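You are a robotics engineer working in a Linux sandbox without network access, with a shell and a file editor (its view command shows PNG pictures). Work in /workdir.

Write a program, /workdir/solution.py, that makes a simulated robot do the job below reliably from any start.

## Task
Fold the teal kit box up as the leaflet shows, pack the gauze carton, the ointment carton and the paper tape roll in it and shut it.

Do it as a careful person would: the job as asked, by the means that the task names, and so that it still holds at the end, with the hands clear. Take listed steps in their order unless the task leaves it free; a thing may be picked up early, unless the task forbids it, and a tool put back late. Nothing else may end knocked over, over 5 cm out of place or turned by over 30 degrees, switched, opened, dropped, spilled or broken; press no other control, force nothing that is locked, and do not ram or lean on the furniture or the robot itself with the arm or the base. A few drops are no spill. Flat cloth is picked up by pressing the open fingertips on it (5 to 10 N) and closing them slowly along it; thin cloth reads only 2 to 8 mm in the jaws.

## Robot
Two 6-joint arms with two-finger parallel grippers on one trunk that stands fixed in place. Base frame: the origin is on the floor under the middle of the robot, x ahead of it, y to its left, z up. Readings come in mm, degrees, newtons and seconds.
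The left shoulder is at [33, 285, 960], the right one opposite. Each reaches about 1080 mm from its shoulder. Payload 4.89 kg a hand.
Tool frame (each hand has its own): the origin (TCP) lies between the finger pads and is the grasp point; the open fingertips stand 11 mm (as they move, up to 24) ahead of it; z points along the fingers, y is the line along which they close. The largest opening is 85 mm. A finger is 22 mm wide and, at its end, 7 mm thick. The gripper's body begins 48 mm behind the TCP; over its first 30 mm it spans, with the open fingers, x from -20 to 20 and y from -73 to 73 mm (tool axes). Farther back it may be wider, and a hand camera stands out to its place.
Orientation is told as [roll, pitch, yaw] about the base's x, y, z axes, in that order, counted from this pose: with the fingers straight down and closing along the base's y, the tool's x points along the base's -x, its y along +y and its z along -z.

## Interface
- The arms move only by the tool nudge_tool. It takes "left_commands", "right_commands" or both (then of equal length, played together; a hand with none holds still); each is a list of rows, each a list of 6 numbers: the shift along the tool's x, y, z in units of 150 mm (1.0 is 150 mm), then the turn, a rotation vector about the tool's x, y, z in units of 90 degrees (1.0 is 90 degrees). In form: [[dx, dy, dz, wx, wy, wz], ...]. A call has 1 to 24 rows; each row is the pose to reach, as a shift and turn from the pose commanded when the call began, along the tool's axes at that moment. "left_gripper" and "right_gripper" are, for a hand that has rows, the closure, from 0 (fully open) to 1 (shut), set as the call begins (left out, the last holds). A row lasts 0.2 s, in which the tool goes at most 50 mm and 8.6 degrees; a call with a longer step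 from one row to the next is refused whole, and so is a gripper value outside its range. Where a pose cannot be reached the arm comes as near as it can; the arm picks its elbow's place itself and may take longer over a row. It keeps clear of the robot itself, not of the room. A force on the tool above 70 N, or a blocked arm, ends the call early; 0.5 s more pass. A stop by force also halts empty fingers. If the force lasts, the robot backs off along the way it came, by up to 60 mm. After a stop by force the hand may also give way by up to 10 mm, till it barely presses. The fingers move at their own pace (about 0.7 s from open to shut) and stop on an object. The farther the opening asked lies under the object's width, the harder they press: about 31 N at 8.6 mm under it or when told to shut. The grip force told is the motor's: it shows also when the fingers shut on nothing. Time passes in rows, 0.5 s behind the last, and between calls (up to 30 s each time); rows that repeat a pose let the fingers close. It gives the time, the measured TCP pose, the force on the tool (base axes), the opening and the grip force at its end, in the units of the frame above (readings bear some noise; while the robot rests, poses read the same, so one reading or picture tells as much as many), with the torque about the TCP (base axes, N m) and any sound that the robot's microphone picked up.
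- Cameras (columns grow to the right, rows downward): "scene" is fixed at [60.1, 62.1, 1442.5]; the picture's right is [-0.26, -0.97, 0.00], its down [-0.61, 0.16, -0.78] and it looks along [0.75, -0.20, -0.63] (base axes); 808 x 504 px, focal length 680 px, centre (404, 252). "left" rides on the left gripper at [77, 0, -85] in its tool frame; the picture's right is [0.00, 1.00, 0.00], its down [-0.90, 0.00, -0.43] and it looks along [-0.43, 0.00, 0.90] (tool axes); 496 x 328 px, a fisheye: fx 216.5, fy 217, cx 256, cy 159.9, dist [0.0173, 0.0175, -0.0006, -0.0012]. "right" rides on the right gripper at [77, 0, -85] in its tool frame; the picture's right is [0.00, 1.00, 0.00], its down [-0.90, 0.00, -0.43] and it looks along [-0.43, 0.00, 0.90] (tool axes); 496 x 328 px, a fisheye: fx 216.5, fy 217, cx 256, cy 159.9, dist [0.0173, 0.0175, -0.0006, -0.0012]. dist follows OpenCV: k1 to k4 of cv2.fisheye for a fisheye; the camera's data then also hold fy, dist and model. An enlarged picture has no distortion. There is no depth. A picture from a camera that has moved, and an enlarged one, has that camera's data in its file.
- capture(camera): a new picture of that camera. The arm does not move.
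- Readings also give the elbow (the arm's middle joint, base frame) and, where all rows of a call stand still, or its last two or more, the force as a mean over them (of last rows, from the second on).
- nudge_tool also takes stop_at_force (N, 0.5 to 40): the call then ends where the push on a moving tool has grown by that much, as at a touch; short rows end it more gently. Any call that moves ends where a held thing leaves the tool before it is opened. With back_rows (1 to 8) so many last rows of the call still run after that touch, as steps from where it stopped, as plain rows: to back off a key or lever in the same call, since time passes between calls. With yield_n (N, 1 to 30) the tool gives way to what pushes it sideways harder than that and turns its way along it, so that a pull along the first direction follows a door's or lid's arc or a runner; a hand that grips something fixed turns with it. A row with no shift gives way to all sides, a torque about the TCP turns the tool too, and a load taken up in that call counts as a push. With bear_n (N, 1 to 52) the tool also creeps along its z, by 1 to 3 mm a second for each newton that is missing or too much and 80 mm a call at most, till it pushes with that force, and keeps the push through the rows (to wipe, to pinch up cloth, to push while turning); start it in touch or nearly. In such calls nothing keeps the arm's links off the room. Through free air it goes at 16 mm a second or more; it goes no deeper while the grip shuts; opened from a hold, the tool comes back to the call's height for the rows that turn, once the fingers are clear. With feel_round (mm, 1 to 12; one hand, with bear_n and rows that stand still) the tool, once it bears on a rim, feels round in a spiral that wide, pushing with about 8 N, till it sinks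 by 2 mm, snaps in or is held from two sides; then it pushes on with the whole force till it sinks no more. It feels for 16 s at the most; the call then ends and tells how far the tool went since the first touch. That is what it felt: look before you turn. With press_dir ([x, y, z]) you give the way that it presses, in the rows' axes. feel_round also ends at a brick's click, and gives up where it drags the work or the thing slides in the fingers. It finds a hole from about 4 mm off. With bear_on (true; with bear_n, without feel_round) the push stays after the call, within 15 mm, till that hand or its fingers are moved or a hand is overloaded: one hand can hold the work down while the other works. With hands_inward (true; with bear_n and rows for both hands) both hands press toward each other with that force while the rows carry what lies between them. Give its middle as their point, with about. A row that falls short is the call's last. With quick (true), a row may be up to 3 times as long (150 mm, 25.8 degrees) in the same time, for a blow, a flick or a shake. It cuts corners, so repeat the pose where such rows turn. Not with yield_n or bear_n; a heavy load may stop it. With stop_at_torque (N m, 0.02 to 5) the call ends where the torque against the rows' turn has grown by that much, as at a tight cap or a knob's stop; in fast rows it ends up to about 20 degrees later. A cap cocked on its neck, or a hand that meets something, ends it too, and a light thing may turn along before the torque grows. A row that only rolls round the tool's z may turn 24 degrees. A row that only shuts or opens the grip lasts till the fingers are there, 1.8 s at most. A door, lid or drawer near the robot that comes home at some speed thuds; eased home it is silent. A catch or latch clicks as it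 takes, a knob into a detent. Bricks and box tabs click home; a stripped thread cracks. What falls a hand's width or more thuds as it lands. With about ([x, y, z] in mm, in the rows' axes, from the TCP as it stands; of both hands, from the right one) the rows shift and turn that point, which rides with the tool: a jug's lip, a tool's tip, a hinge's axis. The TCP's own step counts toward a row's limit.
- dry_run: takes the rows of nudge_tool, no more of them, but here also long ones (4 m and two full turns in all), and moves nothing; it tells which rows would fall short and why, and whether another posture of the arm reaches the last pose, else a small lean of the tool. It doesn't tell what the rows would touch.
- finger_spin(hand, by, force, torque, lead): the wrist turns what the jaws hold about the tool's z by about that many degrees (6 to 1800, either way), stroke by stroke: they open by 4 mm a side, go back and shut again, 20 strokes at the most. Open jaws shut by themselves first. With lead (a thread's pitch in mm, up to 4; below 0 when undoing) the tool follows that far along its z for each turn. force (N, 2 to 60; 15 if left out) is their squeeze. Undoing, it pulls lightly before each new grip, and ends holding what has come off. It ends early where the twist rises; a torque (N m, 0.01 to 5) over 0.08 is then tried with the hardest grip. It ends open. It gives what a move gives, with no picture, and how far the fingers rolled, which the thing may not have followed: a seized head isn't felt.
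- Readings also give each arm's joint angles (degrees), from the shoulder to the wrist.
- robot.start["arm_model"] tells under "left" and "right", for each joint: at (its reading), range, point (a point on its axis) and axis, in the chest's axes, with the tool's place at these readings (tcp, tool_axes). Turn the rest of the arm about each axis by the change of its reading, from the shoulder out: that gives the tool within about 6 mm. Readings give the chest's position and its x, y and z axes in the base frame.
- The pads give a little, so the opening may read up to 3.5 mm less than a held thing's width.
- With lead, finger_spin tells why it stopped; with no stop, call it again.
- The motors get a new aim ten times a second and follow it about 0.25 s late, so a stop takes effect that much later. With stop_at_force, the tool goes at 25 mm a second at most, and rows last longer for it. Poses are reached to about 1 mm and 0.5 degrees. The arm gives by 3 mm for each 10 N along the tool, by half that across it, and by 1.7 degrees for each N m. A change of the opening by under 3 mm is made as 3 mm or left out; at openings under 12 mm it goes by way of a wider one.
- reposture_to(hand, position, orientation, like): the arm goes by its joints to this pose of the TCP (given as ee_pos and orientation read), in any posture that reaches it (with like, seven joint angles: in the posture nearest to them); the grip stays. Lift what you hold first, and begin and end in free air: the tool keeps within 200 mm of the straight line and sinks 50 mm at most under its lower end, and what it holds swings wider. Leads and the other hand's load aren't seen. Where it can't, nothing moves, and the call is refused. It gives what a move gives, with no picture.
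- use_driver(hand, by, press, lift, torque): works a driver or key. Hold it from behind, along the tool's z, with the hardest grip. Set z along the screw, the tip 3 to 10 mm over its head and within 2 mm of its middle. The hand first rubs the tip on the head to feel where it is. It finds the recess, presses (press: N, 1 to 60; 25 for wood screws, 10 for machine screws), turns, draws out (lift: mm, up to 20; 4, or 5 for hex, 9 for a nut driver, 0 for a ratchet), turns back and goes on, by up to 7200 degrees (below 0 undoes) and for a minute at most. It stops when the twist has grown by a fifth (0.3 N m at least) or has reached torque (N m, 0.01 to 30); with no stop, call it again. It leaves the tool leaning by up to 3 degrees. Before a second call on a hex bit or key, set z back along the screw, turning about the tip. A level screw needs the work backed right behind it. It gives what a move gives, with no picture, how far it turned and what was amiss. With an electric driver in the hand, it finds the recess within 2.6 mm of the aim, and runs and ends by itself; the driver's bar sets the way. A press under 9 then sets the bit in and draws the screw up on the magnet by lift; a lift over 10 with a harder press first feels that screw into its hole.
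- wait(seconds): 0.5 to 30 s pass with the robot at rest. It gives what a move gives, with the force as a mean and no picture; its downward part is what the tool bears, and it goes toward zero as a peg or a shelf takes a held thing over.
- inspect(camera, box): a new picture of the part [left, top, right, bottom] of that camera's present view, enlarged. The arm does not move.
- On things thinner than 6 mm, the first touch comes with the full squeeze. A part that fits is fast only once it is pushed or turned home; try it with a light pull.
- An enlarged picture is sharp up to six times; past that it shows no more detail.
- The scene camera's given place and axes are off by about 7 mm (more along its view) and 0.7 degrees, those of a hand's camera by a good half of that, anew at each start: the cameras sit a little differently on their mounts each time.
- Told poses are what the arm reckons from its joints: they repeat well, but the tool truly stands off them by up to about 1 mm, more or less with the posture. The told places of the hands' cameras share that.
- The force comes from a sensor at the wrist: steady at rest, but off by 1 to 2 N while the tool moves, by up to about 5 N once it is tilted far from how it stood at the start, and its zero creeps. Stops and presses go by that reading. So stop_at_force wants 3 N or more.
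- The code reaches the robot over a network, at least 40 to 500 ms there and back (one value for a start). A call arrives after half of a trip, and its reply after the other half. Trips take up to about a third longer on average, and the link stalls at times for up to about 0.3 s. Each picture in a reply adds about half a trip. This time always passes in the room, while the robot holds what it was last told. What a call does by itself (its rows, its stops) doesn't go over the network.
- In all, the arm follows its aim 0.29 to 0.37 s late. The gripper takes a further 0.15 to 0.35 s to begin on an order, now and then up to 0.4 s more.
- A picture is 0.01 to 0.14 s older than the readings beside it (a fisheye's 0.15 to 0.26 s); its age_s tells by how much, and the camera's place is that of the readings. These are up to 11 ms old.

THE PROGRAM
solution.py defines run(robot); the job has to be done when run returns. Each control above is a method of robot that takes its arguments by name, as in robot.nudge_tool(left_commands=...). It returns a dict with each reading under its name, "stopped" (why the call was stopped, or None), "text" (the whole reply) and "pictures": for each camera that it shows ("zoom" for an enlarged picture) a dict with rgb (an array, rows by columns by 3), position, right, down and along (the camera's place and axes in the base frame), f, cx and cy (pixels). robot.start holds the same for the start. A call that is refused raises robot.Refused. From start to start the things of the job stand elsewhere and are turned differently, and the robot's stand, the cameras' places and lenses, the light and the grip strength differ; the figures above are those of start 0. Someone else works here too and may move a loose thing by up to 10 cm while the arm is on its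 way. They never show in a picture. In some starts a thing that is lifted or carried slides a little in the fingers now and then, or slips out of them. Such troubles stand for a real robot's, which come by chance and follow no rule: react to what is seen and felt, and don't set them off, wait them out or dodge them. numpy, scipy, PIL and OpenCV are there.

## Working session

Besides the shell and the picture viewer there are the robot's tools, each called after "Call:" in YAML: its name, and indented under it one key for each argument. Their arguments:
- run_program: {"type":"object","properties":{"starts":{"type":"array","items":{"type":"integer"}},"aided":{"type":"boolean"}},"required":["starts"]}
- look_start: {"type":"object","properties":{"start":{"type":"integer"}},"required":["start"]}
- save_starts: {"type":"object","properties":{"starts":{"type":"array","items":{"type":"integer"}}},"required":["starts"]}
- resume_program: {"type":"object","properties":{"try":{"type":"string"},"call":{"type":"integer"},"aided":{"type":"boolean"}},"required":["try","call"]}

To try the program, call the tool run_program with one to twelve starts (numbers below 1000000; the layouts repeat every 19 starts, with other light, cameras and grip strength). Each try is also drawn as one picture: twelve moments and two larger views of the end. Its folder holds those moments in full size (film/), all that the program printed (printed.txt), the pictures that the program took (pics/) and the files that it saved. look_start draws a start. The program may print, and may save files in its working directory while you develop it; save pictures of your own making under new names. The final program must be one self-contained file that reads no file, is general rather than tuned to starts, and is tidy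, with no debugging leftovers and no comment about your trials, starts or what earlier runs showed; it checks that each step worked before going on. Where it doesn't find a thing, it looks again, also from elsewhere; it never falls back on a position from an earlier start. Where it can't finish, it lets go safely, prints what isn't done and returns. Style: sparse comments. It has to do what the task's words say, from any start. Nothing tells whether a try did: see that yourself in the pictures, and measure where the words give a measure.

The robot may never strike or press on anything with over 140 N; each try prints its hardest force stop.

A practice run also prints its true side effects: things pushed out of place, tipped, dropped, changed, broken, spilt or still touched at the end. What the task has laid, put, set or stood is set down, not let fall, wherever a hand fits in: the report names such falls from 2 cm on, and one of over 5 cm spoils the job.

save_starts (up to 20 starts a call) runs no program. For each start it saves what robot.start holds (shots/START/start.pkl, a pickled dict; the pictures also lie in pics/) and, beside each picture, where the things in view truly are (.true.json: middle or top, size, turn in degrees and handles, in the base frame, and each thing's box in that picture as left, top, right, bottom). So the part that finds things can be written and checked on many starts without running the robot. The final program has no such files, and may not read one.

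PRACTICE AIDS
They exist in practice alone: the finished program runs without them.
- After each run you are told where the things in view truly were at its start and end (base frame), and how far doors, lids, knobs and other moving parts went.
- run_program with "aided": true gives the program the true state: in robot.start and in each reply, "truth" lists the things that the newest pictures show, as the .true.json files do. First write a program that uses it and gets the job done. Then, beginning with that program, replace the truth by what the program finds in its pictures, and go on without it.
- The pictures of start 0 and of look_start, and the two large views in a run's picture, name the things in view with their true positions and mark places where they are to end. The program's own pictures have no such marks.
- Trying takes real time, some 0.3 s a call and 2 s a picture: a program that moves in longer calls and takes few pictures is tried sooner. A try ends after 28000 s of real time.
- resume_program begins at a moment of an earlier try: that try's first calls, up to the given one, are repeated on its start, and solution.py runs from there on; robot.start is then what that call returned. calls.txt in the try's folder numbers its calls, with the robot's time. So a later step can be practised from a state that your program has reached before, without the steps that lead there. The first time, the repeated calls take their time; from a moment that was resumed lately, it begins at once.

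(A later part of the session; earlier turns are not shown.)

View /workdir/runs/090_start146/film.png

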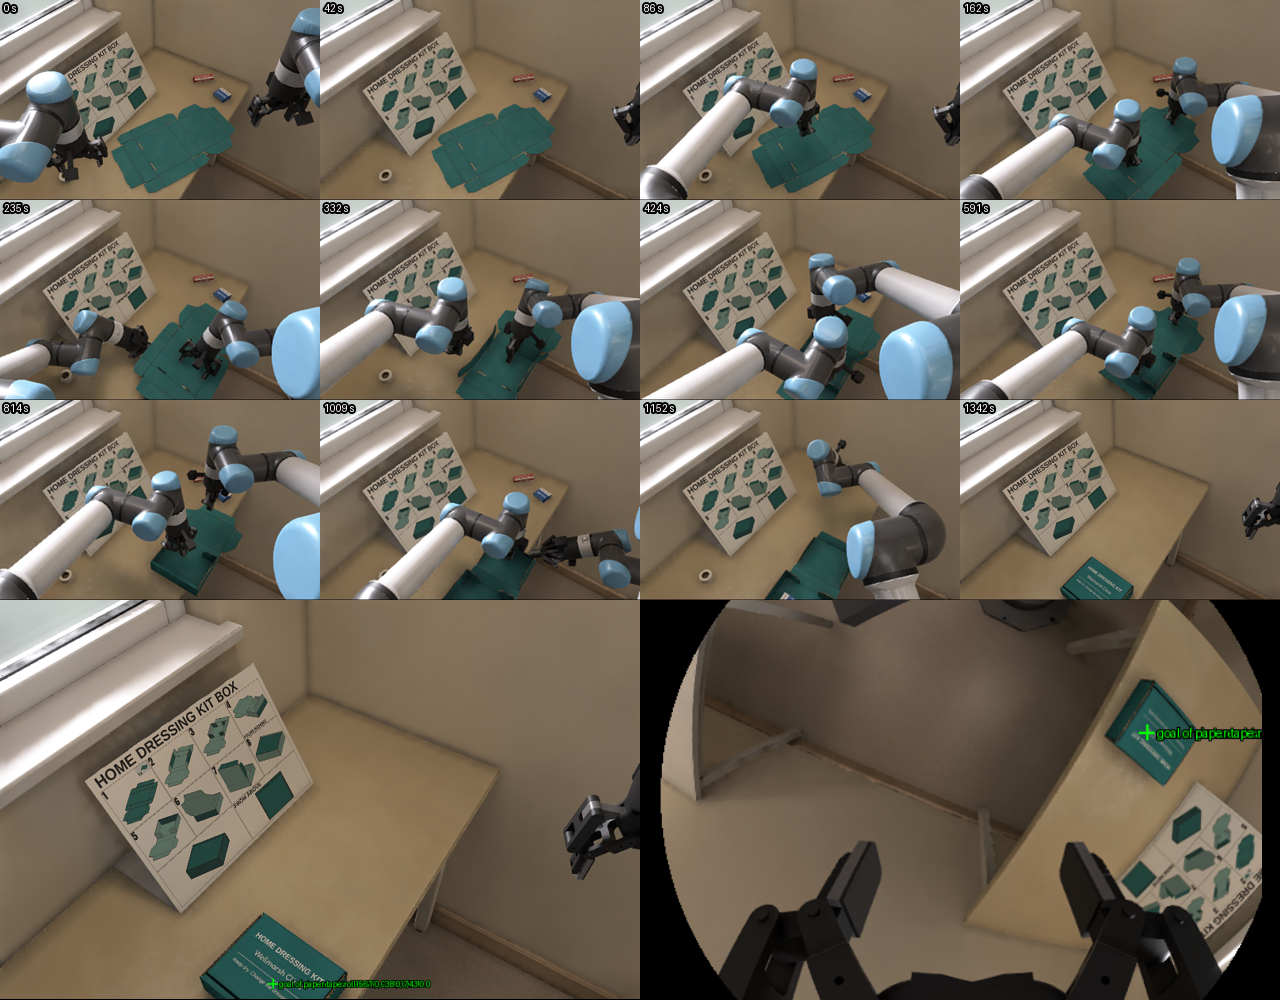

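```bash
cd /workdir && python - <<'E'
from PIL import Image
fs=['569_right','571_zoom','578_zoom','579_zoom']
ims=[Image.open(f'runs/090_start146/pics/{f}.png').convert('RGB').resize((480,310)) for f in fs]
o=Image.new('RGB',(960,620))
for k,i in enumerate(ims): o.paste(i,(480*(k%2),310*(k//2)))
o.save('/tmp/in146.png')
E
cmp solution.py final_090.py && echo same; grep -nE "open\(|pickle|truth|print\(|note_trouble|report|sleep|^import|^from" solution.py; grep -nE "#" solution.py | cut -c1-150
```

```text
same
7:import contextlib
8:import itertools
9:import re
11:import cv2
12:import numpy as np
13:from scipy.spatial.transform import Rotation
2273:                print(f'The {name} has to be taken anew: {trouble}.')
2408:                print(f'A step has to be done again: {error}.')
2458:        print('The box is folded, packed and shut.')
2460:        print(f"Stopped: {trouble}. Not done: {', '.join(step[0] for step in steps)}.")
2464:        print(f'The hands could not go to rest: {trouble}.')
29:# ---------------------------------------------------------------- geometry
90:# ---------------------------------------------------------------- the box
92:SKIN = 1.4  # half the card's thickness
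145:FLOORS = ('base', 'back', 'lid')  # the panels that lie flat while the box is open
201:# ---------------------------------------------------------------- the arms
236:SHYNESS = np.r_[[22] * 5, 10, 20, 52, 32, [0] * 7, 26, 0, [2] * 6]  # margins against the room and the other arm
237:FIXED, UPPER_ARM, FOREARM = 2, 11, 17  # this many of the arm's balls reach to its shoulder, elbow and wrist
238:# Balls that cover the robot's head and its mast, which hide part of the room from the scene camera.
272:PADS = 12  # this many of the gripper's balls cover the finger pads
332:# ---------------------------------------------------------------- pictures
585:# ---------------------------------------------------------------- the room
638:LEAFLET = (324, 420)  # up its slope and across
836:# ---------------------------------------------------------------- moving
838:GRIP_STEP = 3.0  # the fingers close on a carton in steps this small, so as not to dent it
839:FELT = 3.0  # the least grip force that tells of a thing between them
1064:PACE = np.array([1, 1, 1, 0.6, 0.6, 0.3])  # how much each joint's turn moves the arm
1128:# ---------------------------------------------------------------- choosing among ways to do a move
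1204:# ---------------------------------------------------------------- the moves, in box axes
1206:EDGE = 46.0  # where the table's edge runs under the box
1210:PRELOAD = 5.0  # a finger that is sent this far into the card presses with about 15 N
1211:FINGER = grid((-11, 11), (-7, 7), np.arange(-30, 0.1))  # the edges of the shut fingers, from the middle of their tip
1404:# Opening, y and height while the inner wall goes down. A fingertip that has to slide down a slope would curl.
1405:# The pinch rises with the wall as its tabs ride over the base, and then draws them down into their slots.
1568:# ---------------------------------------------------------------- knowing where things are
1570:TYPICAL_HEIGHT = 740.0  # of a table; a first guess only
1581:        self.doubts = (), ()  # hinges that a move may have changed, and guesses at how they stand
1583:        self.stale = False  # whether items may have been shoved since they were seen
1834:# ---------------------------------------------------------------- the job
1836:# How far a crease is bent at first, and the least angle at which it should come to rest.
1841:SPRING = 0.6  # the share of a bend that stays after it has been held for a while
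```

View /tmp/in146.png

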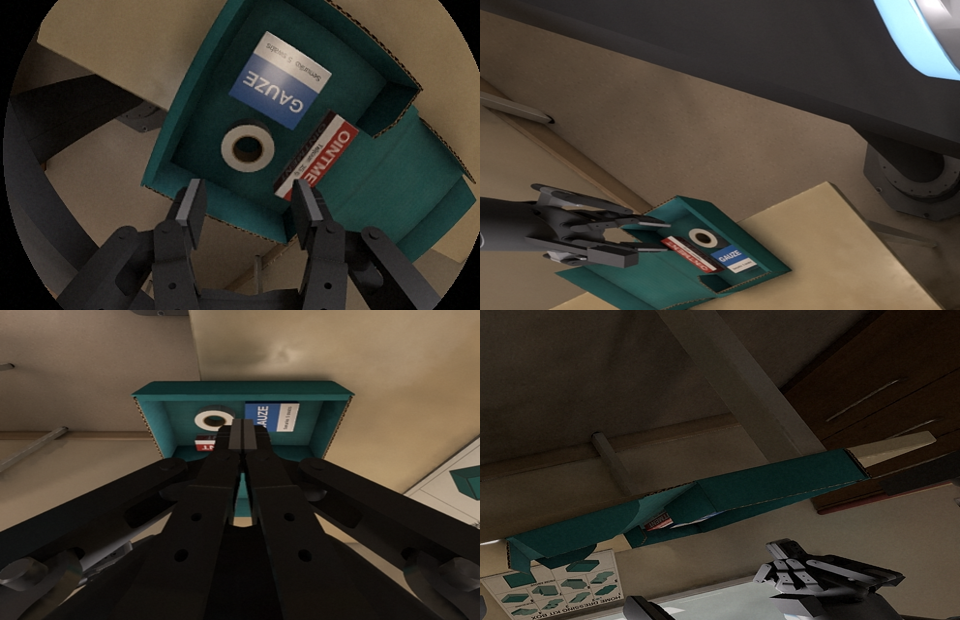

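Call:
run_program:
  starts: [148,149,150,151,152,153,154]

```text
start 148: the program ran to its end; ended at 1285 s after 536 calls; force stops 0; side effects: none; picture: runs/091_start148/film.png
truly, at the start (base frame, mm): teal kit box middle [741.0, -34.0, 741.0], turned -150.0 degrees; gauze carton middle [1009.0, -351.0, 751.0], turned -138.0 degrees; teal kit box inside top [742.0, -35.0, 743.0], turned -150.0 degrees; ointment carton middle [1107.0, -253.0, 750.0], turned -55.0 degrees; paper tape roll middle [556.0, 148.0, 749.0], turned 48.0 degrees; teal kit box inner wall middle [664.0, 98.0, 741.0], turned to -0.0 degrees (shut 90.0, open 0.0); teal kit box wall top middle [678.0, 75.0, 741.0], turned to -0.0 degrees (shut 90.0, open 0.0); teal kit box right lid wing middle [748.0, -255.0, 741.0], turned to 0.0 degrees (shut 90.0, open 0.0); teal kit box right front ear middle [591.0, -6.0, 741.0], turned to -0.0 degrees (shut 90.0, open 0.0); teal kit box front wall middle [691.0, 51.0, 741.0], turned to -0.0 degrees (shut 90.0, open 0.0); teal kit box right back ear middle [691.0, -177.0, 741.0], turned to 0.0 degrees (shut 90.0, open 0.0); teal kit box left front ear middle [790.0, 111.0, 741.0], turned to -0.0 degrees (shut 90.0, open 0.0); teal kit box lid flap middle [882.0, -275.0, 741.0], turned to 0.0 degrees (shut 90.0, open 0.0); teal kit box lid middle [838.0, -199.0, 741.0], turned to -0.0 degrees (shut 90.0, open 0.0); teal kit box right side middle [641.0, -92.0, 741.0], turned to 0.0 degrees (shut 90.0, open 0.0); teal kit box back wall middle [791.0, -119.0, 741.0], turned to -0.0 degrees (shut 90.0, open 0.0)
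truly, at the end (base frame, mm): teal kit box middle [617.0, 50.0, 741.0], turned -140.0 degrees; gauze carton middle [629.0, 84.0, 754.0], turned -50.0 degrees; teal kit box inside top [618.0, 48.0, 743.0], turned -140.0 degrees; ointment carton middle [673.0, 34.0, 753.0], turned 40.0 degrees; paper tape roll middle [587.0, 37.0, 752.0], turned -93.0 degrees
truly, parts that move: teal kit box inner wall turns from 90 (shut) to 0 (open) degrees: -0 at the start, -0 to 109.1 on the way, 95.2 at the end; teal kit box wall top turns from 90 (shut) to 0 (open) degrees: -0 at the start, -0 to 98.6 on the way, 83.9 at the end; teal kit box right lid wing turns from 90 (shut) to 0 (open) degrees: 0 at the start, 0 to 159.9 on the way, 95.5 at the end; teal kit box right front ear turns from 90 (shut) to 0 (open) degrees: -0 at the start, -49.6 to 154.5 on the way, 89.6 at the end; teal kit box front wall turns from 90 (shut) to 0 (open) degrees: -0 at the start, -0 to 90.6 on the way, 89.4 at the end; teal kit box right back ear turns from 90 (shut) to 0 (open) degrees: 0 at the start, -49.6 to 154.1 on the way, 90.1 at the end; teal kit box left front ear turns from 90 (shut) to 0 (open) degrees: -0 at the start, -27.7 to 154.4 on the way, 89.6 at the end; teal kit box lid flap turns from 90 (shut) to 0 (open) degrees: 0 at the start, 0 to 109.5 on the way, 87.3 at the end
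The box is folded, packed and shut.

start 149: the program ran to its end; ended at 1178 s after 535 calls; force stops 0; side effects: none; picture: runs/091_start149/film.png
truly, at the start (base frame, mm): teal kit box middle [644.0, -225.0, 741.0], turned -161.0 degrees; gauze carton middle [892.0, -552.0, 751.0], turned 22.0 degrees; teal kit box inside top [644.0, -227.0, 743.0], turned -161.0 degrees; ointment carton middle [983.0, -436.0, 750.0], turned 161.0 degrees; paper tape roll middle [522.0, 52.0, 749.0], turned 157.0 degrees; teal kit box inner wall middle [595.0, -81.0, 741.0], turned to -0.0 degrees (shut 90.0, open 0.0); teal kit box wall top middle [603.0, -106.0, 741.0], turned to -0.0 degrees (shut 90.0, open 0.0); teal kit box front wall middle [612.0, -132.0, 741.0], turned to -0.0 degrees (shut 90.0, open 0.0); teal kit box right front ear middle [502.0, -168.0, 741.0], turned to -0.0 degrees (shut 90.0, open 0.0); teal kit box left front ear middle [721.0, -93.0, 741.0], turned to -0.0 degrees (shut 90.0, open 0.0); teal kit box right back ear middle [566.0, -355.0, 741.0], turned to 0.0 degrees (shut 90.0, open 0.0); teal kit box right lid wing middle [607.0, -443.0, 741.0], turned to 0.0 degrees (shut 90.0, open 0.0); teal kit box right side middle [534.0, -263.0, 741.0], turned to 0.0 degrees (shut 90.0, open 0.0); leaflet middle [878.0, -48.0, 873.0], turned -45.0 degrees; teal kit box left side middle [753.0, -188.0, 741.0], turned to 0.0 degrees (shut 90.0, open 0.0); teal kit box back wall middle [676.0, -318.0, 741.0], turned to -0.0 degrees (shut 90.0, open 0.0)
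truly, at the end (base frame, mm): teal kit box middle [625.0, -246.0, 741.0], turned -141.0 degrees; gauze carton middle [636.0, -212.0, 754.0], turned 129.0 degrees; teal kit box inside top [626.0, -247.0, 743.0], turned -141.0 degrees; ointment carton middle [662.0, -275.0, 753.0], turned -140.0 degrees; paper tape roll middle [595.0, -259.0, 752.0], turned 47.0 degrees; teal kit box right lid wing middle [562.0, -303.0, 772.0], turned to 96.0 degrees (shut 90.0, open 0.0); teal kit box right side middle [554.0, -304.0, 766.0], turned to 90.3 degrees (shut 90.0, open 0.0)
truly, parts that move: teal kit box inner wall turns from 90 (shut) to 0 (open) degrees: -0 at the start, -0 to 109 on the way, 95.6 at the end; teal kit box wall top turns from 90 (shut) to 0 (open) degrees: -0 at the start, -0 to 98.8 on the way, 83.5 at the end; teal kit box front wall turns from 90 (shut) to 0 (open) degrees: -0 at the start, -0 to 90.7 on the way, 89.4 at the end; teal kit box right front ear turns from 90 (shut) to 0 (open) degrees: -0 at the start, -45.2 to 152.9 on the way, 89.6 at the end; teal kit box left front ear turns from 90 (shut) to 0 (open) degrees: -0 at the start, -21.8 to 156.5 on the way, 89.6 at the end; teal kit box right back ear turns from 90 (shut) to 0 (open) degrees: 0 at the start, -45.2 to 154.6 on the way, 90.6 at the end; teal kit box right lid wing turns from 90 (shut) to 0 (open) degrees: 0 at the start, 0 to 160.6 on the way, 96 at the end; teal kit box right side turns from 90 (shut) to 0 (open) degrees: 0 at the start, 0 to 150.8 on the way, 90.3 at the end
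The box is folded, packed and shut.

start 150: the program ran to its end; ended at 1320 s after 549 calls; force stops 0; side effects: none; picture: runs/091_start150/film.png
truly, at the start (base frame, mm): teal kit box middle [722.0, -195.0, 741.0], turned -123.0 degrees; gauze carton middle [1120.0, -386.0, 751.0], turned -177.0 degrees; teal kit box inside top [723.0, -196.0, 743.0], turned -123.0 degrees; ointment carton middle [955.0, -519.0, 750.0], turned 169.0 degrees; paper tape roll middle [620.0, 247.0, 749.0], turned 79.0 degrees; teal kit box right front ear middle [575.0, -236.0, 741.0], turned to -0.0 degrees (shut 90.0, open 0.0); teal kit box right side middle [658.0, -291.0, 741.0], turned to 0.0 degrees (shut 90.0, open 0.0); teal kit box wall top middle [617.0, -126.0, 741.0], turned to -0.0 degrees (shut 90.0, open 0.0); teal kit box front wall middle [640.0, -141.0, 741.0], turned to -0.0 degrees (shut 90.0, open 0.0); teal kit box inner wall middle [595.0, -111.0, 741.0], turned to 0.0 degrees (shut 90.0, open 0.0); teal kit box right back ear middle [740.0, -345.0, 741.0], turned to 0.0 degrees (shut 90.0, open 0.0); teal kit box left front ear middle [702.0, -43.0, 741.0], turned to -0.0 degrees (shut 90.0, open 0.0); teal kit box back wall middle [804.0, -249.0, 741.0], turned to -0.0 degrees (shut 90.0, open 0.0); teal kit box right lid wing middle [826.0, -390.0, 741.0], turned to 0.0 degrees (shut 90.0, open 0.0)
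truly, at the end (base frame, mm): teal kit box middle [543.0, -23.0, 741.0], turned -141.0 degrees; gauze carton middle [554.0, 11.0, 754.0], turned -141.0 degrees; teal kit box inside top [544.0, -24.0, 743.0], turned -141.0 degrees; paper tape roll middle [513.0, -37.0, 752.0], turned -31.0 degrees
truly, parts that move: teal kit box right front ear turns from 90 (shut) to 0 (open) degrees: -0 at the start, -47 to 154.1 on the way, 89.6 at the end; teal kit box right side turns from 90 (shut) to 0 (open) degrees: 0 at the start, 0 to 151.2 on the way, 90.5 at the end; teal kit box wall top turns from 90 (shut) to 0 (open) degrees: -0 at the start, -0 to 98.6 on the way, 86.4 at the end; teal kit box front wall turns from 90 (shut) to 0 (open) degrees: -0 at the start, -0 to 90.7 on the way, 89.4 at the end; teal kit box inner wall turns from 90 (shut) to 0 (open) degrees: 0 at the start, 0 to 108.6 on the way, 92.7 at the end; teal kit box right back ear turns from 90 (shut) to 0 (open) degrees: 0 at the start, -47 to 154.3 on the way, 90 at the end; teal kit box left front ear turns from 90 (shut) to 0 (open) degrees: -0 at the start, -39.6 to 156.2 on the way, 89.6 at the end; teal kit box back wall turns from 90 (shut) to 0 (open) degrees: -0 at the start, -0 to 90.6 on the way, 87.6 at the end
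The box is folded, packed and shut.

start 151: the program ran to its end; ended at 1699 s after 766 calls; force stops 2, the hardest at 88 N; side effects: none; picture: runs/091_start151/film.png
truly, at the start (base frame, mm): teal kit box middle [711.0, 257.0, 741.0], turned 118.0 degrees; gauze carton middle [941.0, 173.0, 751.0], turned 136.0 degrees; teal kit box inside top [710.0, 256.0, 743.0], turned 118.0 degrees; ointment carton middle [986.0, 287.0, 750.0], turned -116.0 degrees; paper tape roll middle [323.0, 236.0, 749.0], turned 96.0 degrees; teal kit box left lid wing middle [588.0, 74.0, 741.0], turned to 0.0 degrees (shut 90.0, open 0.0); teal kit box left back ear middle [678.0, 109.0, 741.0], turned to 0.0 degrees (shut 90.0, open 0.0); teal kit box lid middle [542.0, 168.0, 741.0], turned to -0.0 degrees (shut 90.0, open 0.0); teal kit box lid flap middle [463.0, 127.0, 741.0], turned to 0.0 degrees (shut 90.0, open 0.0); teal kit box left side middle [765.0, 155.0, 741.0], turned to 0.0 degrees (shut 90.0, open 0.0); leaflet middle [665.0, 534.0, 873.0], turned -3.0 degrees; teal kit box back wall middle [624.0, 212.0, 741.0], turned to -0.0 degrees (shut 90.0, open 0.0); teal kit box right lid wing middle [490.0, 260.0, 741.0], turned to 0.0 degrees (shut 90.0, open 0.0); teal kit box right back ear middle [571.0, 314.0, 741.0], turned to 0.0 degrees (shut 90.0, open 0.0); teal kit box right side middle [658.0, 360.0, 741.0], turned to 0.0 degrees (shut 90.0, open 0.0); teal kit box left front ear middle [853.0, 201.0, 741.0], turned to -0.0 degrees (shut 90.0, open 0.0)
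truly, at the end (base frame, mm): teal kit box middle [535.0, 125.0, 741.0], turned -92.0 degrees; paper tape roll middle [491.0, 110.0, 752.0], turned 114.0 degrees; teal kit box wall top middle [464.0, 128.0, 790.0], turned to 85.9 degrees (shut 90.0, open 0.0); teal kit box left side middle [538.0, 217.0, 766.0], turned to 90.2 degrees (shut 90.0, open 0.0); teal kit box lid flap middle [472.0, 127.0, 782.0], turned to 90.4 degrees (shut 90.0, open 0.0)
truly, parts that move: teal kit box left lid wing turns from 90 (shut) to 0 (open) degrees: 0 at the start, 0 to 167.1 on the way, 99.3 at the end; teal kit box left back ear turns from 90 (shut) to 0 (open) degrees: 0 at the start, -50.4 to 152.5 on the way, 89.4 at the end; teal kit box lid turns from 90 (shut) to 0 (open) degrees: -0 at the start, -2.6 to 87.9 on the way, 87.9 at the end; teal kit box lid flap turns from 90 (shut) to 0 (open) degrees: 0 at the start, 0 to 113.6 on the way, 90.4 at the end; teal kit box left side turns from 90 (shut) to 0 (open) degrees: 0 at the start, 0 to 152.2 on the way, 90.2 at the end; teal kit box back wall turns from 90 (shut) to 0 (open) degrees: -0 at the start, -0.8 to 90.9 on the way, 87 at the end; teal kit box right lid wing turns from 90 (shut) to 0 (open) degrees: 0 at the start, -0.5 to 159.9 on the way, 95.1 at the end; teal kit box right back ear turns from 90 (shut) to 0 (open) degrees: 0 at the start, -45.9 to 154.2 on the way, 89.4 at the end
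The gauze carton has to be taken anew: the fingers are empty.
A step has to be done again: a hand met something hard.
A step has to be done again: stopped in row 7 (left hand): the force on the tool passed its limit at 88 N (the readings are from after the stop).
A step has to be done again: stopped in row 8 (left hand): the force on the tool passed its limit at 79 N (the readings are from after the stop).
A step has to be done again: a hand met something hard.
Stopped: a hand met something hard. Not done: shutting the box.

start 152: the program ran to its end; ended at 1198 s after 493 calls; force stops 0; side effects: none; picture: runs/091_start152/film.png
truly, at the start (base frame, mm): teal kit box middle [728.0, -20.0, 741.0], turned -131.0 degrees; gauze carton middle [924.0, -357.0, 751.0], turned -38.0 degrees; teal kit box inside top [730.0, -21.0, 743.0], turned -131.0 degrees; ointment carton middle [1105.0, -297.0, 750.0], turned 153.0 degrees; paper tape roll middle [734.0, 243.0, 749.0], turned -72.0 degrees; teal kit box inner wall middle [613.0, 79.0, 741.0], turned to 0.0 degrees (shut 90.0, open 0.0); teal kit box left front ear middle [728.0, 132.0, 741.0], turned to -0.0 degrees (shut 90.0, open 0.0); teal kit box wall top middle [633.0, 62.0, 741.0], turned to -0.0 degrees (shut 90.0, open 0.0); teal kit box front wall middle [654.0, 44.0, 741.0], turned to -0.0 degrees (shut 90.0, open 0.0); teal kit box right back ear middle [727.0, -172.0, 741.0], turned to 0.0 degrees (shut 90.0, open 0.0); teal kit box right side middle [653.0, -108.0, 741.0], turned to 0.0 degrees (shut 90.0, open 0.0); teal kit box left side middle [804.0, 67.0, 741.0], turned to 0.0 degrees (shut 90.0, open 0.0); teal kit box right lid wing middle [807.0, -227.0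, 741.0], turned to 0.0 degrees (shut 90.0, open 0.0); teal kit box right front ear middle [577.0, -43.0, 741.0], turned to -0.0 degrees (shut 90.0, open 0.0); teal kit box back wall middle [803.0, -84.0, 741.0], turned to -0.0 degrees (shut 90.0, open 0.0); teal kit box lid middle [873.0, -145.0, 741.0], turned to 0.0 degrees (shut 90.0, open 0.0)
truly, at the end (base frame, mm): teal kit box middle [641.0, 20.0, 741.0], turned -140.0 degrees; gauze carton middle [653.0, 54.0, 754.0], turned -49.0 degrees; teal kit box inside top [642.0, 19.0, 743.0], turned -140.0 degrees; ointment carton middle [681.0, -11.0, 753.0], turned -139.0 degrees; paper tape roll middle [612.0, 8.0, 752.0], turned 148.0 degrees
truly, parts that move: teal kit box inner wall turns from 90 (shut) to 0 (open) degrees: 0 at the start, 0 to 109.4 on the way, 95.2 at the end; teal kit box left front ear turns from 90 (shut) to 0 (open) degrees: -0 at the start, -37.1 to 154.2 on the way, 89.6 at the end; teal kit box wall top turns from 90 (shut) to 0 (open) degrees: -0 at the start, -0 to 98.6 on the way, 83.9 at the end; teal kit box front wall turns from 90 (shut) to 0 (open) degrees: -0 at the start, -0 to 90.6 on the way, 89.4 at the end; teal kit box right back ear turns from 90 (shut) to 0 (open) degrees: 0 at the start, -38.4 to 153.4 on the way, 90.4 at the end; teal kit box right side turns from 90 (shut) to 0 (open) degrees: 0 at the start, 0 to 149.1 on the way, 90.1 at the end; teal kit box left side turns from 90 (shut) to 0 (open) degrees: 0 at the start, 0 to 148.8 on the way, 90 at the end; teal kit box right lid wing turns from 90 (shut) to 0 (open) degrees: 0 at the start, 0 to 159.6 on the way, 95.4 at the end
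The box is folded, packed and shut.

start 153: the program ran to its end; ended at 1399 s after 571 calls; force stops 0; side effects: none; picture: runs/091_start153/film.png
truly, at the start (base frame, mm): teal kit box middle [726.0, -142.0, 741.0], turned 52.0 degrees; gauze carton middle [911.0, -460.0, 751.0], turned 143.0 degrees; teal kit box inside top [725.0, -141.0, 743.0], turned 52.0 degrees; ointment carton middle [1048.0, -430.0, 750.0], turned -166.0 degrees; paper tape roll middle [417.0, 70.0, 749.0], turned 71.0 degrees; teal kit box lid flap middle [507.0, 32.0, 741.0], turned to 0.0 degrees (shut 90.0, open 0.0); teal kit box right lid wing middle [639.0, 61.0, 741.0], turned to 0.0 degrees (shut 90.0, open 0.0); teal kit box lid middle [576.0, -23.0, 741.0], turned to 0.0 degrees (shut 90.0, open 0.0); teal kit box right back ear middle [721.0, 9.0, 741.0], turned to 0.0 degrees (shut 90.0, open 0.0); teal kit box back wall middle [649.0, -81.0, 741.0], turned to -0.0 degrees (shut 90.0, open 0.0); teal kit box left lid wing middle [509.0, -104.0, 741.0], turned to 0.0 degrees (shut 90.0, open 0.0); teal kit box left back ear middle [578.0, -172.0, 741.0], turned to 0.0 degrees (shut 90.0, open 0.0); teal kit box right side middle [798.0, -51.0, 741.0], turned to 0.0 degrees (shut 90.0, open 0.0); teal kit box left front ear middle [733.0, -294.0, 741.0], turned to -0.0 degrees (shut 90.0, open 0.0); teal kit box left side middle [655.0, -233.0, 741.0], turned to 0.0 degrees (shut 90.0, open 0.0); leaflet middle [952.0, 31.0, 873.0], turned -45.0 degrees
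truly, at the end (base frame, mm): teal kit box middle [544.0, -23.0, 741.0], turned -140.0 degrees; gauze carton middle [555.0, 9.0, 754.0], turned 130.0 degrees; teal kit box inside top [546.0, -24.0, 743.0], turned -140.0 degrees; ointment carton middle [571.0, -66.0, 753.0], turned 41.0 degrees; paper tape roll middle [515.0, -36.0, 752.0], turned -67.0 degrees
truly, parts that move: teal kit box lid flap turns from 90 (shut) to 0 (open) degrees: 0 at the start, 0 to 103.6 on the way, 86.9 at the end; teal kit box right lid wing turns from 90 (shut) to 0 (open) degrees: 0 at the start, 0 to 161.4 on the way, 96.5 at the end; teal kit box lid turns from 90 (shut) to 0 (open) degrees: 0 at the start, -2.6 to 92.7 on the way, 92.7 at the end; teal kit box right back ear turns from 90 (shut) to 0 (open) degrees: 0 at the start, -28.3 to 153.7 on the way, 89.5 at the end; teal kit box back wall turns from 90 (shut) to 0 (open) degrees: -0 at the start, -0.1 to 90.6 on the way, 87.4 at the end; teal kit box left lid wing turns from 90 (shut) to 0 (open) degrees: 0 at the start, 0 to 167.5 on the way, 100.3 at the end; teal kit box left back ear turns from 90 (shut) to 0 (open) degrees: 0 at the start, -44.3 to 156 on the way, 92.7 at the end; teal kit box right side turns from 90 (shut) to 0 (open) degrees: 0 at the start, 0 to 146.8 on the way, 89.9 at the end
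The box is folded, packed and shut.

start 154: the program ran to its end; ended at 1159 s after 530 calls; force stops 0; side effects: none; picture: runs/091_start154/film.png
truly, at the start (base frame, mm): teal kit box middle [619.0, 316.0, 741.0], turned -83.0 degrees; gauze carton middle [994.0, 304.0, 751.0], turned 133.0 degrees; teal kit box inside top [621.0, 316.0, 743.0], turned -83.0 degrees; ointment carton middle [920.0, 549.0, 750.0], turned -51.0 degrees; paper tape roll middle [391.0, 340.0, 749.0], turned 145.0 degrees; teal kit box right front ear middle [534.0, 189.0, 741.0], turned to -0.0 degrees (shut 90.0, open 0.0); teal kit box right side middle [633.0, 201.0, 741.0], turned to 0.0 degrees (shut 90.0, open 0.0); teal kit box left front ear middle [505.0, 418.0, 741.0], turned to -0.0 degrees (shut 90.0, open 0.0); teal kit box right back ear middle [730.0, 214.0, 741.0], turned to 0.0 degrees (shut 90.0, open 0.0); teal kit box inner wall middle [468.0, 297.0, 741.0], turned to 0.0 degrees (shut 90.0, open 0.0); teal kit box wall top middle [494.0, 300.0, 741.0], turned to -0.0 degrees (shut 90.0, open 0.0); teal kit box front wall middle [521.0, 303.0, 741.0], turned to -0.0 degrees (shut 90.0, open 0.0); teal kit box left side middle [604.0, 431.0, 741.0], turned to 0.0 degrees (shut 90.0, open 0.0); leaflet middle [640.0, 646.0, 873.0], turned 1.0 degrees; teal kit box back wall middle [716.0, 328.0, 741.0], turned to -0.0 degrees (shut 90.0, open 0.0); teal kit box right lid wing middle [825.0, 236.0, 741.0], turned to 0.0 degrees (shut 90.0, open 0.0)
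truly, at the end (base frame, mm): teal kit box middle [536.0, 319.0, 741.0], turned -95.0 degrees; gauze carton middle [521.0, 351.0, 754.0], turned 175.0 degrees; teal kit box inside top [537.0, 319.0, 743.0], turned -95.0 degrees; ointment carton middle [584.0, 311.0, 753.0], turned 85.0 degrees; teal kit box wall top middle [465.0, 326.0, 790.0], turned to 84.8 degrees (shut 90.0, open 0.0); teal kit box left front ear middle [471.0, 388.0, 766.0], turned to 89.6 degrees (shut 90.0, open 0.0); teal kit box lid middle [543.0, 319.0, 790.0], turned to 92.1 degrees (shut 90.0, open 0.0); teal kit box lid flap middle [473.0, 325.0, 771.0], turned to 87.4 degrees (shut 90.0, open 0.0); teal kit box front wall middle [462.0, 326.0, 766.0], turned to 89.4 degrees (shut 90.0, open 0.0); teal kit box inner wall middle [469.0, 326.0, 767.0], turned to 94.3 degrees (shut 90.0, open 0.0); teal kit box left lid wing middle [547.0, 404.0, 772.0], turned to 96.4 degrees (shut 90.0, open 0.0); teal kit box left side middle [544.0, 411.0, 766.0], turned to 89.7 degrees (shut 90.0, open 0.0); teal kit box right front ear middle [459.0, 264.0, 765.0], turned to 89.6 degrees (shut 90.0, open 0.0); teal kit box right lid wing middle [532.0, 234.0, 772.0], turned to 94.3 degrees (shut 90.0, open 0.0); teal kit box left back ear middle [612.0, 377.0, 766.0], turned to 90.4 degrees (shut 90.0, open 0.0)
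truly, parts that move: teal kit box right front ear turns from 90 (shut) to 0 (open) degrees: -0 at the start, -44.2 to 155.8 on the way, 89.6 at the end; teal kit box right side turns from 90 (shut) to 0 (open) degrees: 0 at the start, 0 to 150.5 on the way, 90.3 at the end; teal kit box left front ear turns from 90 (shut) to 0 (open) degrees: -0 at the start, -27.9 to 157.2 on the way, 89.6 at the end; teal kit box right back ear turns from 90 (shut) to 0 (open) degrees: 0 at the start, -44.2 to 154.2 on the way, 90.8 at the end; teal kit box inner wall turns from 90 (shut) to 0 (open) degrees: 0 at the start, 0 to 109.3 on the way, 94.3 at the end; teal kit box wall top turns from 90 (shut) to 0 (open) degrees: -0 at the start, -0 to 98.5 on the way, 84.8 at the end; teal kit box front wall turns from 90 (shut) to 0 (open) degrees: -0 at the start, -0 to 90.7 on the way, 89.4 at the end; teal kit box left side turns from 90 (shut) to 0 (open) degrees: 0 at the start, 0 to 146.5 on the way, 89.7 at the end
The box is folded, packed and shut.
```

View /workdir/runs/091_start151/film.png

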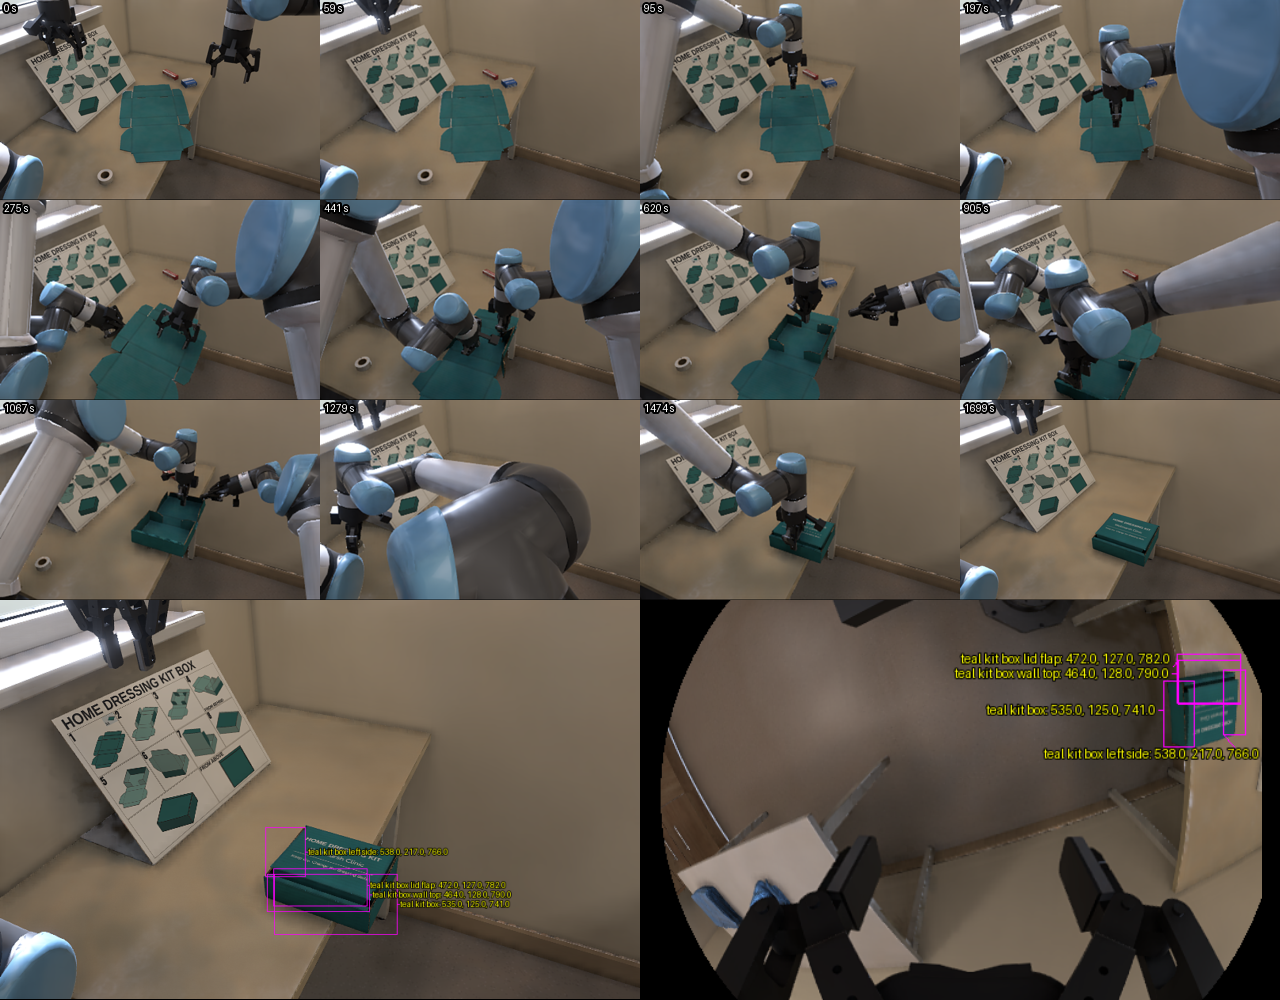

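```bash
cd /workdir; python - <<'E'
L=[l.split() for l in open('runs/091_start151/calls.txt') if l[0].isdigit()]
out=[];prev=None
for l in L[540:]:
    c=l[3][0]
    if c!=prev: out.append(f' {l[0]}@{float(l[1]):.0f}:')
    out.append(c);prev=c
print(''.join(out))
E
ls runs/091_start151/pics/*.png | tail -110 | xargs -n1 basename | sed 's/.png//' | tr '\n' ' '
```

```text
 541@1244:nn 543@1246:i 544@1247:c 545@1247:ii 547@1247:c 548@1247:i 549@1254:nnnn 553@1264:iii 556@1267:nnnnnnnnn 565@1286:ii 567@1286:c 568@1289:nnnn 572@1297:ii 574@1297:c 575@1297:ii 577@1298:c 578@1298:ii 580@1298:c 581@1299:ii 583@1300:c 584@1301:ii 586@1301:c 587@1304:nnnn 591@1313:iii 594@1315:nnnnnnnnnnnn 606@1349:iii 609@1357:nnn 612@1364:c 613@1370:nnn 616@1376:c 617@1382:nnn 620@1389:c 621@1393:n 622@1393:c 623@1398:n 624@1398:c 625@1411:nn 627@1413:iii 630@1416:nnn 633@1420:iii 636@1426:nn 638@1430:iii 641@1433:nnnnnn 647@1452:iii 650@1454:n 651@1455:iii 654@1458:nnnnnn 660@1477:iii 663@1480:nnn 666@1489:iii 669@1492:nnnnnnnnnnn 680@1524:iii 683@1532:nnn 686@1539:c 687@1544:nnn 690@1551:c 691@1556:nnn 694@1564:c 695@1568:n 696@1568:c 697@1573:n 698@1573:c 699@1584:nn 701@1586:iii 704@1588:nn 706@1590:iii 709@1596:nn 711@1600:iii 714@1603:nnnnnn 720@1624:iii 723@1626:n 724@1626:iii 727@1629:nnnnnn 733@1649:iii 736@1651:n 737@1651:iii 740@1654:nn 742@1655:iii 745@1662:nn 747@1664:iii 750@1667:nnnnnn 756@1686:iii 759@1688:n 760@1688:iii 763@1692:nnnn
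570_zoom 571_zoom 572_left 573_zoom 576_zoom 577_left 578_zoom 589_zoom 590_left 591_zoom 596_zoom 597_left 598_zoom 599_zoom 600_left 601_zoom 606_zoom 607_zoom 608_zoom 619_zoom 620_zoom 621_right 626_zoom 627_zoom 628_right 629_zoom 630_zoom 631_right 632_zoom 633_zoom 634_right 635_zoom 636_zoom 637_right 638_zoom 639_zoom 640_right 645_zoom 646_zoom 647_zoom 661_zoom 662_zoom 663_zoom 667_left 671_left 675_right 677_right 679_scene 682_zoom 683_zoom 684_zoom 688_zoom 689_zoom 690_zoom 693_zoom 694_zoom 695_zoom 702_zoom 703_zoom 704_zoom 706_zoom 707_zoom 708_zoom 716_zoom 717_zoom 718_zoom 722_zoom 723_zoom 724_zoom 736_zoom 737_zoom 738_zoom 742_left 746_left 751_right 753_right 755_scene 758_zoom 759_zoom 760_zoom 763_zoom 764_zoom 765_zoom 768_zoom 769_zoom 770_zoom 777_zoom 778_zoom 779_zoom 781_zoom 782_zoom 783_zoom 790_zoom 791_zoom 792_zoom 794_zoom 795_zoom 796_zoom 799_zoom 800_zoom 801_zoom 805_zoom 806_zoom 807_zoom 814_zoom 815_zoom 816_zoom 818_zoom 819_zoom 820_zoom 
```

```bash
cd /workdir && python - <<'E'
from PIL import Image, ImageDraw
fs=['600_left','608_zoom','621_right','628_right','640_right','645_zoom','646_zoom','661_zoom','662_zoom','663_zoom','667_left','671_left']
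ims=[Image.open(f'runs/091_start151/pics/{f}.png').convert('RGB').resize((480,310)) for f in fs]
o=Image.new('RGB',(1920,930))
for k,i in enumerate(ims):
    ImageDraw.Draw(i).text((5,5),fs[k],fill='yellow'); o.paste(i,(480*(k%4),310*(k//4)))
o.save('/tmp/in151.png')
E
cat sol/p7_bench.py
```

```text
# ---------------------------------------------------------------- knowing where things are

TYPICAL_HEIGHT = 740.0  # of a table; a first guess only
TABLE_DEPTH = 550.0


class Bench:
    """The table with the box and the items on it, as last seen."""

    def __init__(self, robot):
        self.rig = Rig(robot)
        self.box = self.table = self.ends = self.leaflet = None
        self.items = {}
        self.doubts = (), ()  # hinges that a move may have changed, and guesses at how they stand
        self.chosen, self.shunned = [], []
        self.stale = False  # whether items may have been shoved since they were seen

    def survey(self):
        rig = self.rig
        views = list(rig.first_view.values())
        self.find_blank(views)
        self.find_room(views)
        for hand in HANDS:
            rig.grip(hand, 0)
        for hand in HANDS:
            self.park([OTHER[hand]])
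            views += self.look_round(hand, apply(self.box.T, 55 * Y), (400, 400, 400, 260))
        self.park(HANDS)
        views += [rig.look('scene'), rig.look('scene', self.box.corners()) or rig.look('scene')]
        self.box = fit_box(self.box, views, cameras=rig.errors, height=20)[0]
        self.find_room(views)
        self.feel_height()
        self.box = fit_box(self.box, views, reaches=(3, 2, 1.5), cameras=rig.errors)[0]
        self.find_room(views)

    def find_blank(self, views):
        for _ in range(2):
            for view in views:
                middle = teal_patch(view, TYPICAL_HEIGHT)
                if middle is None:
                    continue
                for error in self.rig.errors.values():
                    error[:] = 0
                box = search_box(Box(frame(p=middle)), views, 110, range(0, 360, 8))
                self.box = fit_box(box, views, reaches=(20, 12, 8, 5, 3, 2), cameras=self.rig.errors, height=20)[0]
                found, total = support(self.box, views, reach=4)
                if found > max(80, 0.5 * total):
                    return
            self.rig.move({h: shifted(self.rig.target[h], 80 * Z) for h in HANDS}, step=25, rest=2)
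            views[:] = [self.rig.look(camera) for camera in self.rig.errors]
        raise Failed('the flat box was not found')

    def find_room(self, views):
        self.table = find_edge(self.box, views)
        if self.box.T[:3, 0] @ self.table[:3, 0] < 0:
            self.box = self.box.mirrored()
        self.leaflet = find_leaflet(self.table, views)
        for name in SIZES:
            self.items[name] = find_item(name, views, self.table, *self.raster())
        things = [pose[:3, 3] + [[-20], [20]] * self.table[:3, 1] for pose in self.seen().values()]
        self.ends = find_ends(self.table, views, np.vstack([self.box.corners(), *things]))

    def raster(self):
        return np.arange(-TABLE_DEPTH - 20, 12, 3.0), np.arange(-640, 640, 3.0)

    def seen(self):
        return {name: pose for name, pose in self.items.items() if pose is not None}

    def lying_on(self, *panels):
        return [name for name, pose in self.seen().items() if self.box.bears(pose[:3, 3], panels)]

    def lies_flat(self, name):
        return self.items[name][2, 2] > 0.999 and self.items[name][2, 3] < self.table[2, 3] + 5

    def update(self, T, angles=None):
        """Notes the box's new pose and angles; what lies on it goes along."""
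        for name in self.lying_on(*FLOORS):
            self.items[name] = T @ np.linalg.inv(self.box.T) @ self.items[name]
        self.box = Box(T, self.box.angles | (angles or {}))

    def walls(self, margin=0.0, but=None):
        """What the arms keep away from, other than the table's top and the box."""
        T, end, side = self.table, self.ends[1], LEAFLET[1] / 2
        return [block(T, (-900, -2000, -700), (margin - TABLE_DEPTH, 2000, 1500)),
                block(T, (-900, -2000, 270 - margin), (margin - TABLE_DEPTH + 44, 2000, 365 + margin)),
                block(T, (-900, end - margin / 2, -700), (1500, end + 300, 1500)),
                block(self.leaflet, (0, -side - 14, -40), (LEAFLET[0] + 5, side + 5, 9 + margin))
                ] + [item_block(name, pose, -10) for name, pose in self.seen().items() if name != but]

    def obstacles(self, margin=0.0):
        top = block(self.table, (-TABLE_DEPTH, self.ends[0] - 100, -60), (0, self.ends[1], margin))
        return self.walls(margin) + [top] + moved_blocks(self.box.T, card(self.box.angles))

    def park(self, hands):
        """Takes hands to rest, where there is a free way."""
        for hand in hands:
            for blocks in (self.obstacles(margin=40), self.obstacles()):
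                with contextlib.suppress(NoWay):
                    self.rig.travel({hand: rest_pose(hand, blocks)}, blocks)
                    break

    def look_round(self, hand, target, distances):
        """Pictures of a place from poses that differ as much as they can."""
        rig, poses, views = self.rig, [self.rig.target[hand]], []
        for distance in distances:
            ways = look_ways(target, distance)
            costs, choices, _, _ = ways.rated(hand, np.eye(4), self.obstacles(margin=40), 300)
            easy = [ways.make(*choice)[0][0] for cost, choice in zip(costs, choices) if cost < costs[0] + 6]
            easy = [pose for pose in easy if abs(joints(hand, pose)[5]) < 120]
            if easy:
                poses.append(max(easy, key=lambda P: min(gap(P, Q)[1] + 100 * np.linalg.norm(P[:3, 2] - Q[:3, 2])
                                                         for Q in poses[-2:])))
        for pose in sorted(poses[1:], key=lambda P: joints(hand, P)[5]):
            try:
                rig.travel({hand: pose}, self.obstacles(margin=40))
            except NoWay:
                continue
            views.append(rig.look(hand))
        return views

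    def plan(self, worker, helper=None):
        """Chooses hands and ways, if possible others than have led to trouble. Gives each hand's ways and choice."""
        for ways in filter(None, (worker, helper)):
            ways.shun(self.shunned)
        _, hand, *choices = choose(self.box.T, self.walls(), worker, helper)
        if hand is None:
            raise NoWay('the arms cannot reach that')
        return [(h, ways, choice) for h, ways, choice in zip((hand, OTHER[hand]), (worker, helper), choices) if ways]

    def stages(self, part):
        _, ways, choice = part
        return [in_room(self.box.T, stage) for stage in ways.make(*choice)]

    def approach(self, worker, helper=None):
        """Brings the hands over the box for a move and looks again from there. Gives each hand and its stages."""
        parts = self.plan(worker, helper)
        self.chosen = [choice for _, _, choice in parts]
        for _ in range(2):
            self.rig.travel({part[0]: self.stages(part)[0][0] for part in parts}, self.obstacles(),
                            {hand: ways.opening for hand, ways, _ in parts})
            arrived = dict(self.rig.target)
            self.confirm()
            if all(max(gap(arrived[h], self.rig.target[h])) < 1 for h in HANDS):
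                break
        else:
            self.rig.travel({part[0]: self.stages(part)[0][0] for part in parts}, self.obstacles())
        return [value for part in parts for value in (part[0], self.stages(part))]

    def confirm(self):
        before = self.box.T
        self.locate()
        distance, angle = gap(before, self.box.T)
        if distance > 12 or angle > 4:
            raise Failed('the box has moved')

    def pictures(self, points):
        views = [self.rig.look(camera, points) for camera in self.rig.errors]
        return [view for view in views if view]

    def locate(self, thorough=False):
        """Looks where the box is and how the hinges in doubt stand."""
        hinges, guesses = self.doubts
        for attempt in range(1 if thorough else 0, 3):
            views = self.better_pictures(apply(self.box.T, 40 * Y)) if attempt else self.pictures(self.box.corners())
            box = fit_box(self.box, views, reaches=(10, 6, 3))[0]
            if attempt:
                found = search_box(self.box, views, 130, range(-42, 43, 6))
                found = fit_box(found, views, reaches=(20, 12, 8, 5, 3))[0]
                box = max(box, found, key=lambda tried: support(tried, views)[0])
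            box = likeliest(box, views, guesses)
            bent = {name: 2 for name, angle in box.angles.items() if abs(angle) > 3}
            fitted, spread = fit_box(box, views, bent | dict.fromkeys(hinges, 5), reaches=(5, 3, 2, 1.5))
            found, total = support(fitted, views)
            self.report(Box(fitted.T, box.angles | {name: fitted.angles[name] for name in hinges}), spread[:3], hinges, found, total, attempt)
            if found > max(40, (0.55 if attempt else 0.7) * total) and spread[:3].max() < 0.8:
                self.update(fitted.T, box.angles | {name: fitted.angles[name] for name in hinges})
                self.doubts = (), ()
                return
        raise Failed('the box was not found again')

    def sight(self, name):
        """Looks where an item is: near its last place first, then all over the table."""
        last = self.items[name]
        if last is not None and not self.lies_flat(name):
            return
        for attempt in range(2 if last is None else 0, 4):
            if attempt < 2:
                around = last[:3, 3] + grid(*[span(-130, 130, 65)] * 2, [0])
                views = self.better_pictures(last[:3, 3]) if attempt else self.pictures(around)
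                found = find_item(name, views, frame(p=last[:3, 3]), *[np.arange(-170, 170, 3.0)] * 2)
            else:
                views = self.better_pictures(apply(self.table, (-200, self.ends[attempt % 2] * 0.6, 0)))
                found = find_item(name, views, self.table, *self.raster())
            if found is not None:
                if last is not None:
                    period = {GAUZE: 90, OINTMENT: 180, TAPE: 1e-3}[name]
                    turn = wrap(heading(found[:3, 0]) - heading(last[:3, 0]), period)
                    found = frame(rot(turn * Z) @ last[:3, :3], found[:3, 3])
                self.items[name] = found
                self.report_item(name)
                return
        raise Failed(f'the {name} was not found')

    def examine(self, name):
        """Looks from several sides how an item lies, and those on the box. Tells whether it is near its last place."""
        views, found = self.better_pictures(self.items[name][:3, 3]), {}
        sheet = apply(self.leaflet, grid(span(15, LEAFLET[0], 30), span(-LEAFLET[1] / 2, LEAFLET[1] / 2, 30), [0]))
        for view in views:
            view.clear &= ~view.covered(np.c_[sheet, np.full(len(sheet), 24)])
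        for other in SIZES:
            if other in (name, *self.lying_on(*FLOORS)):
                blocks = [item_block(n, T) for n, T in self.seen().items()
                          if n in found or n not in (name, *self.lying_on(*FLOORS))]
                pose = find_fallen(other, views, self.box, self.table, self.items[other][:3, 3], blocks)
                if pose is not None:
                    self.items[other] = found[other] = pose
                    self.report_item(other)
        return name in found

    def take_stock(self, name):
        """Looks for the box, and for an item that has fallen or been pushed."""
        self.locate()
        if self.items[name] is None or not self.examine(name):
            self.items[name] = None
            self.sight(name)
            self.examine(name)
        self.stale = False

    def report_item(self, *_):
        pass

    def report(self, *_):
        pass

    def better_pictures(self, target):
        """From higher up and other sides, with the arms out of the scene camera's way."""
        rig, views = self.rig, []
        for hand in HANDS:
            self.park([OTHER[hand]])
            views += self.look_round(hand, target, (340, 300))
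        self.park(HANDS)
        return views + [rig.look('scene')]

    def feel_height(self):
        """Touches the box's base to learn the table's height."""
        rig = self.rig
        (part,) = self.plan(press_ways(on_card((0, 0, 0), (-30, 0, 1)), [], most=10))
        hand, (above, touch, _) = part[0], self.stages(part)
        rig.travel({hand: above[0]}, self.obstacles())
        rig.move({hand: shifted(touch[0], 14 * Z)}, step=20, rest=2)
        if not rig.move({hand: shifted(touch[0], -14 * Z)}, step=1.5, stop_at_force=6):
            raise Failed('the finger did not meet the box')
        rise = rig.pose(hand)[2, 3] - 0.3 - touch[0][2, 3]
        rig.move({hand: above[0]}, step=20, rest=2)
        self.box = self.box.moved(rise * Z)

    def press(self, poses, force=15.0):
        """Sets shut fingers down at these poses, and corrects their depth till they bear about that force."""
        rig = self.rig
        rig.move({h: shifted(pose, 12 * Z) for h, pose in poses.items()}, step=20, rest=3)
        idle = {h: rig.force(h)[2] for h in poses}
        depths = dict.fromkeys(poses, PRELOAD * force / 15)
        for _ in range(6):
            rig.move({h: shifted(pose, -depths[h] * Z) for h, pose in poses.items()}, step=5, rest=3, most=force + 25)
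            missing = {h: force - (rig.force(h)[2] - idle[h]) for h in poses}
            if max(map(abs, missing.values())) < 3.5:
                return depths
            depths = {h: depths[h] + np.clip(0.35 * missing[h], -3, 3.5) for h in poses}
        raise Failed('a finger does not bear on the box as it should')

    def lift_off(self, hands, height=115.0):
        rig = self.rig
        level = self.table[2, 3] + height
        rig.move({h: shifted(rig.target[h], max(level - rig.target[h][2, 3], 0) * Z) for h in hands}, step=15, rest=2)
        rig.trail = []
```

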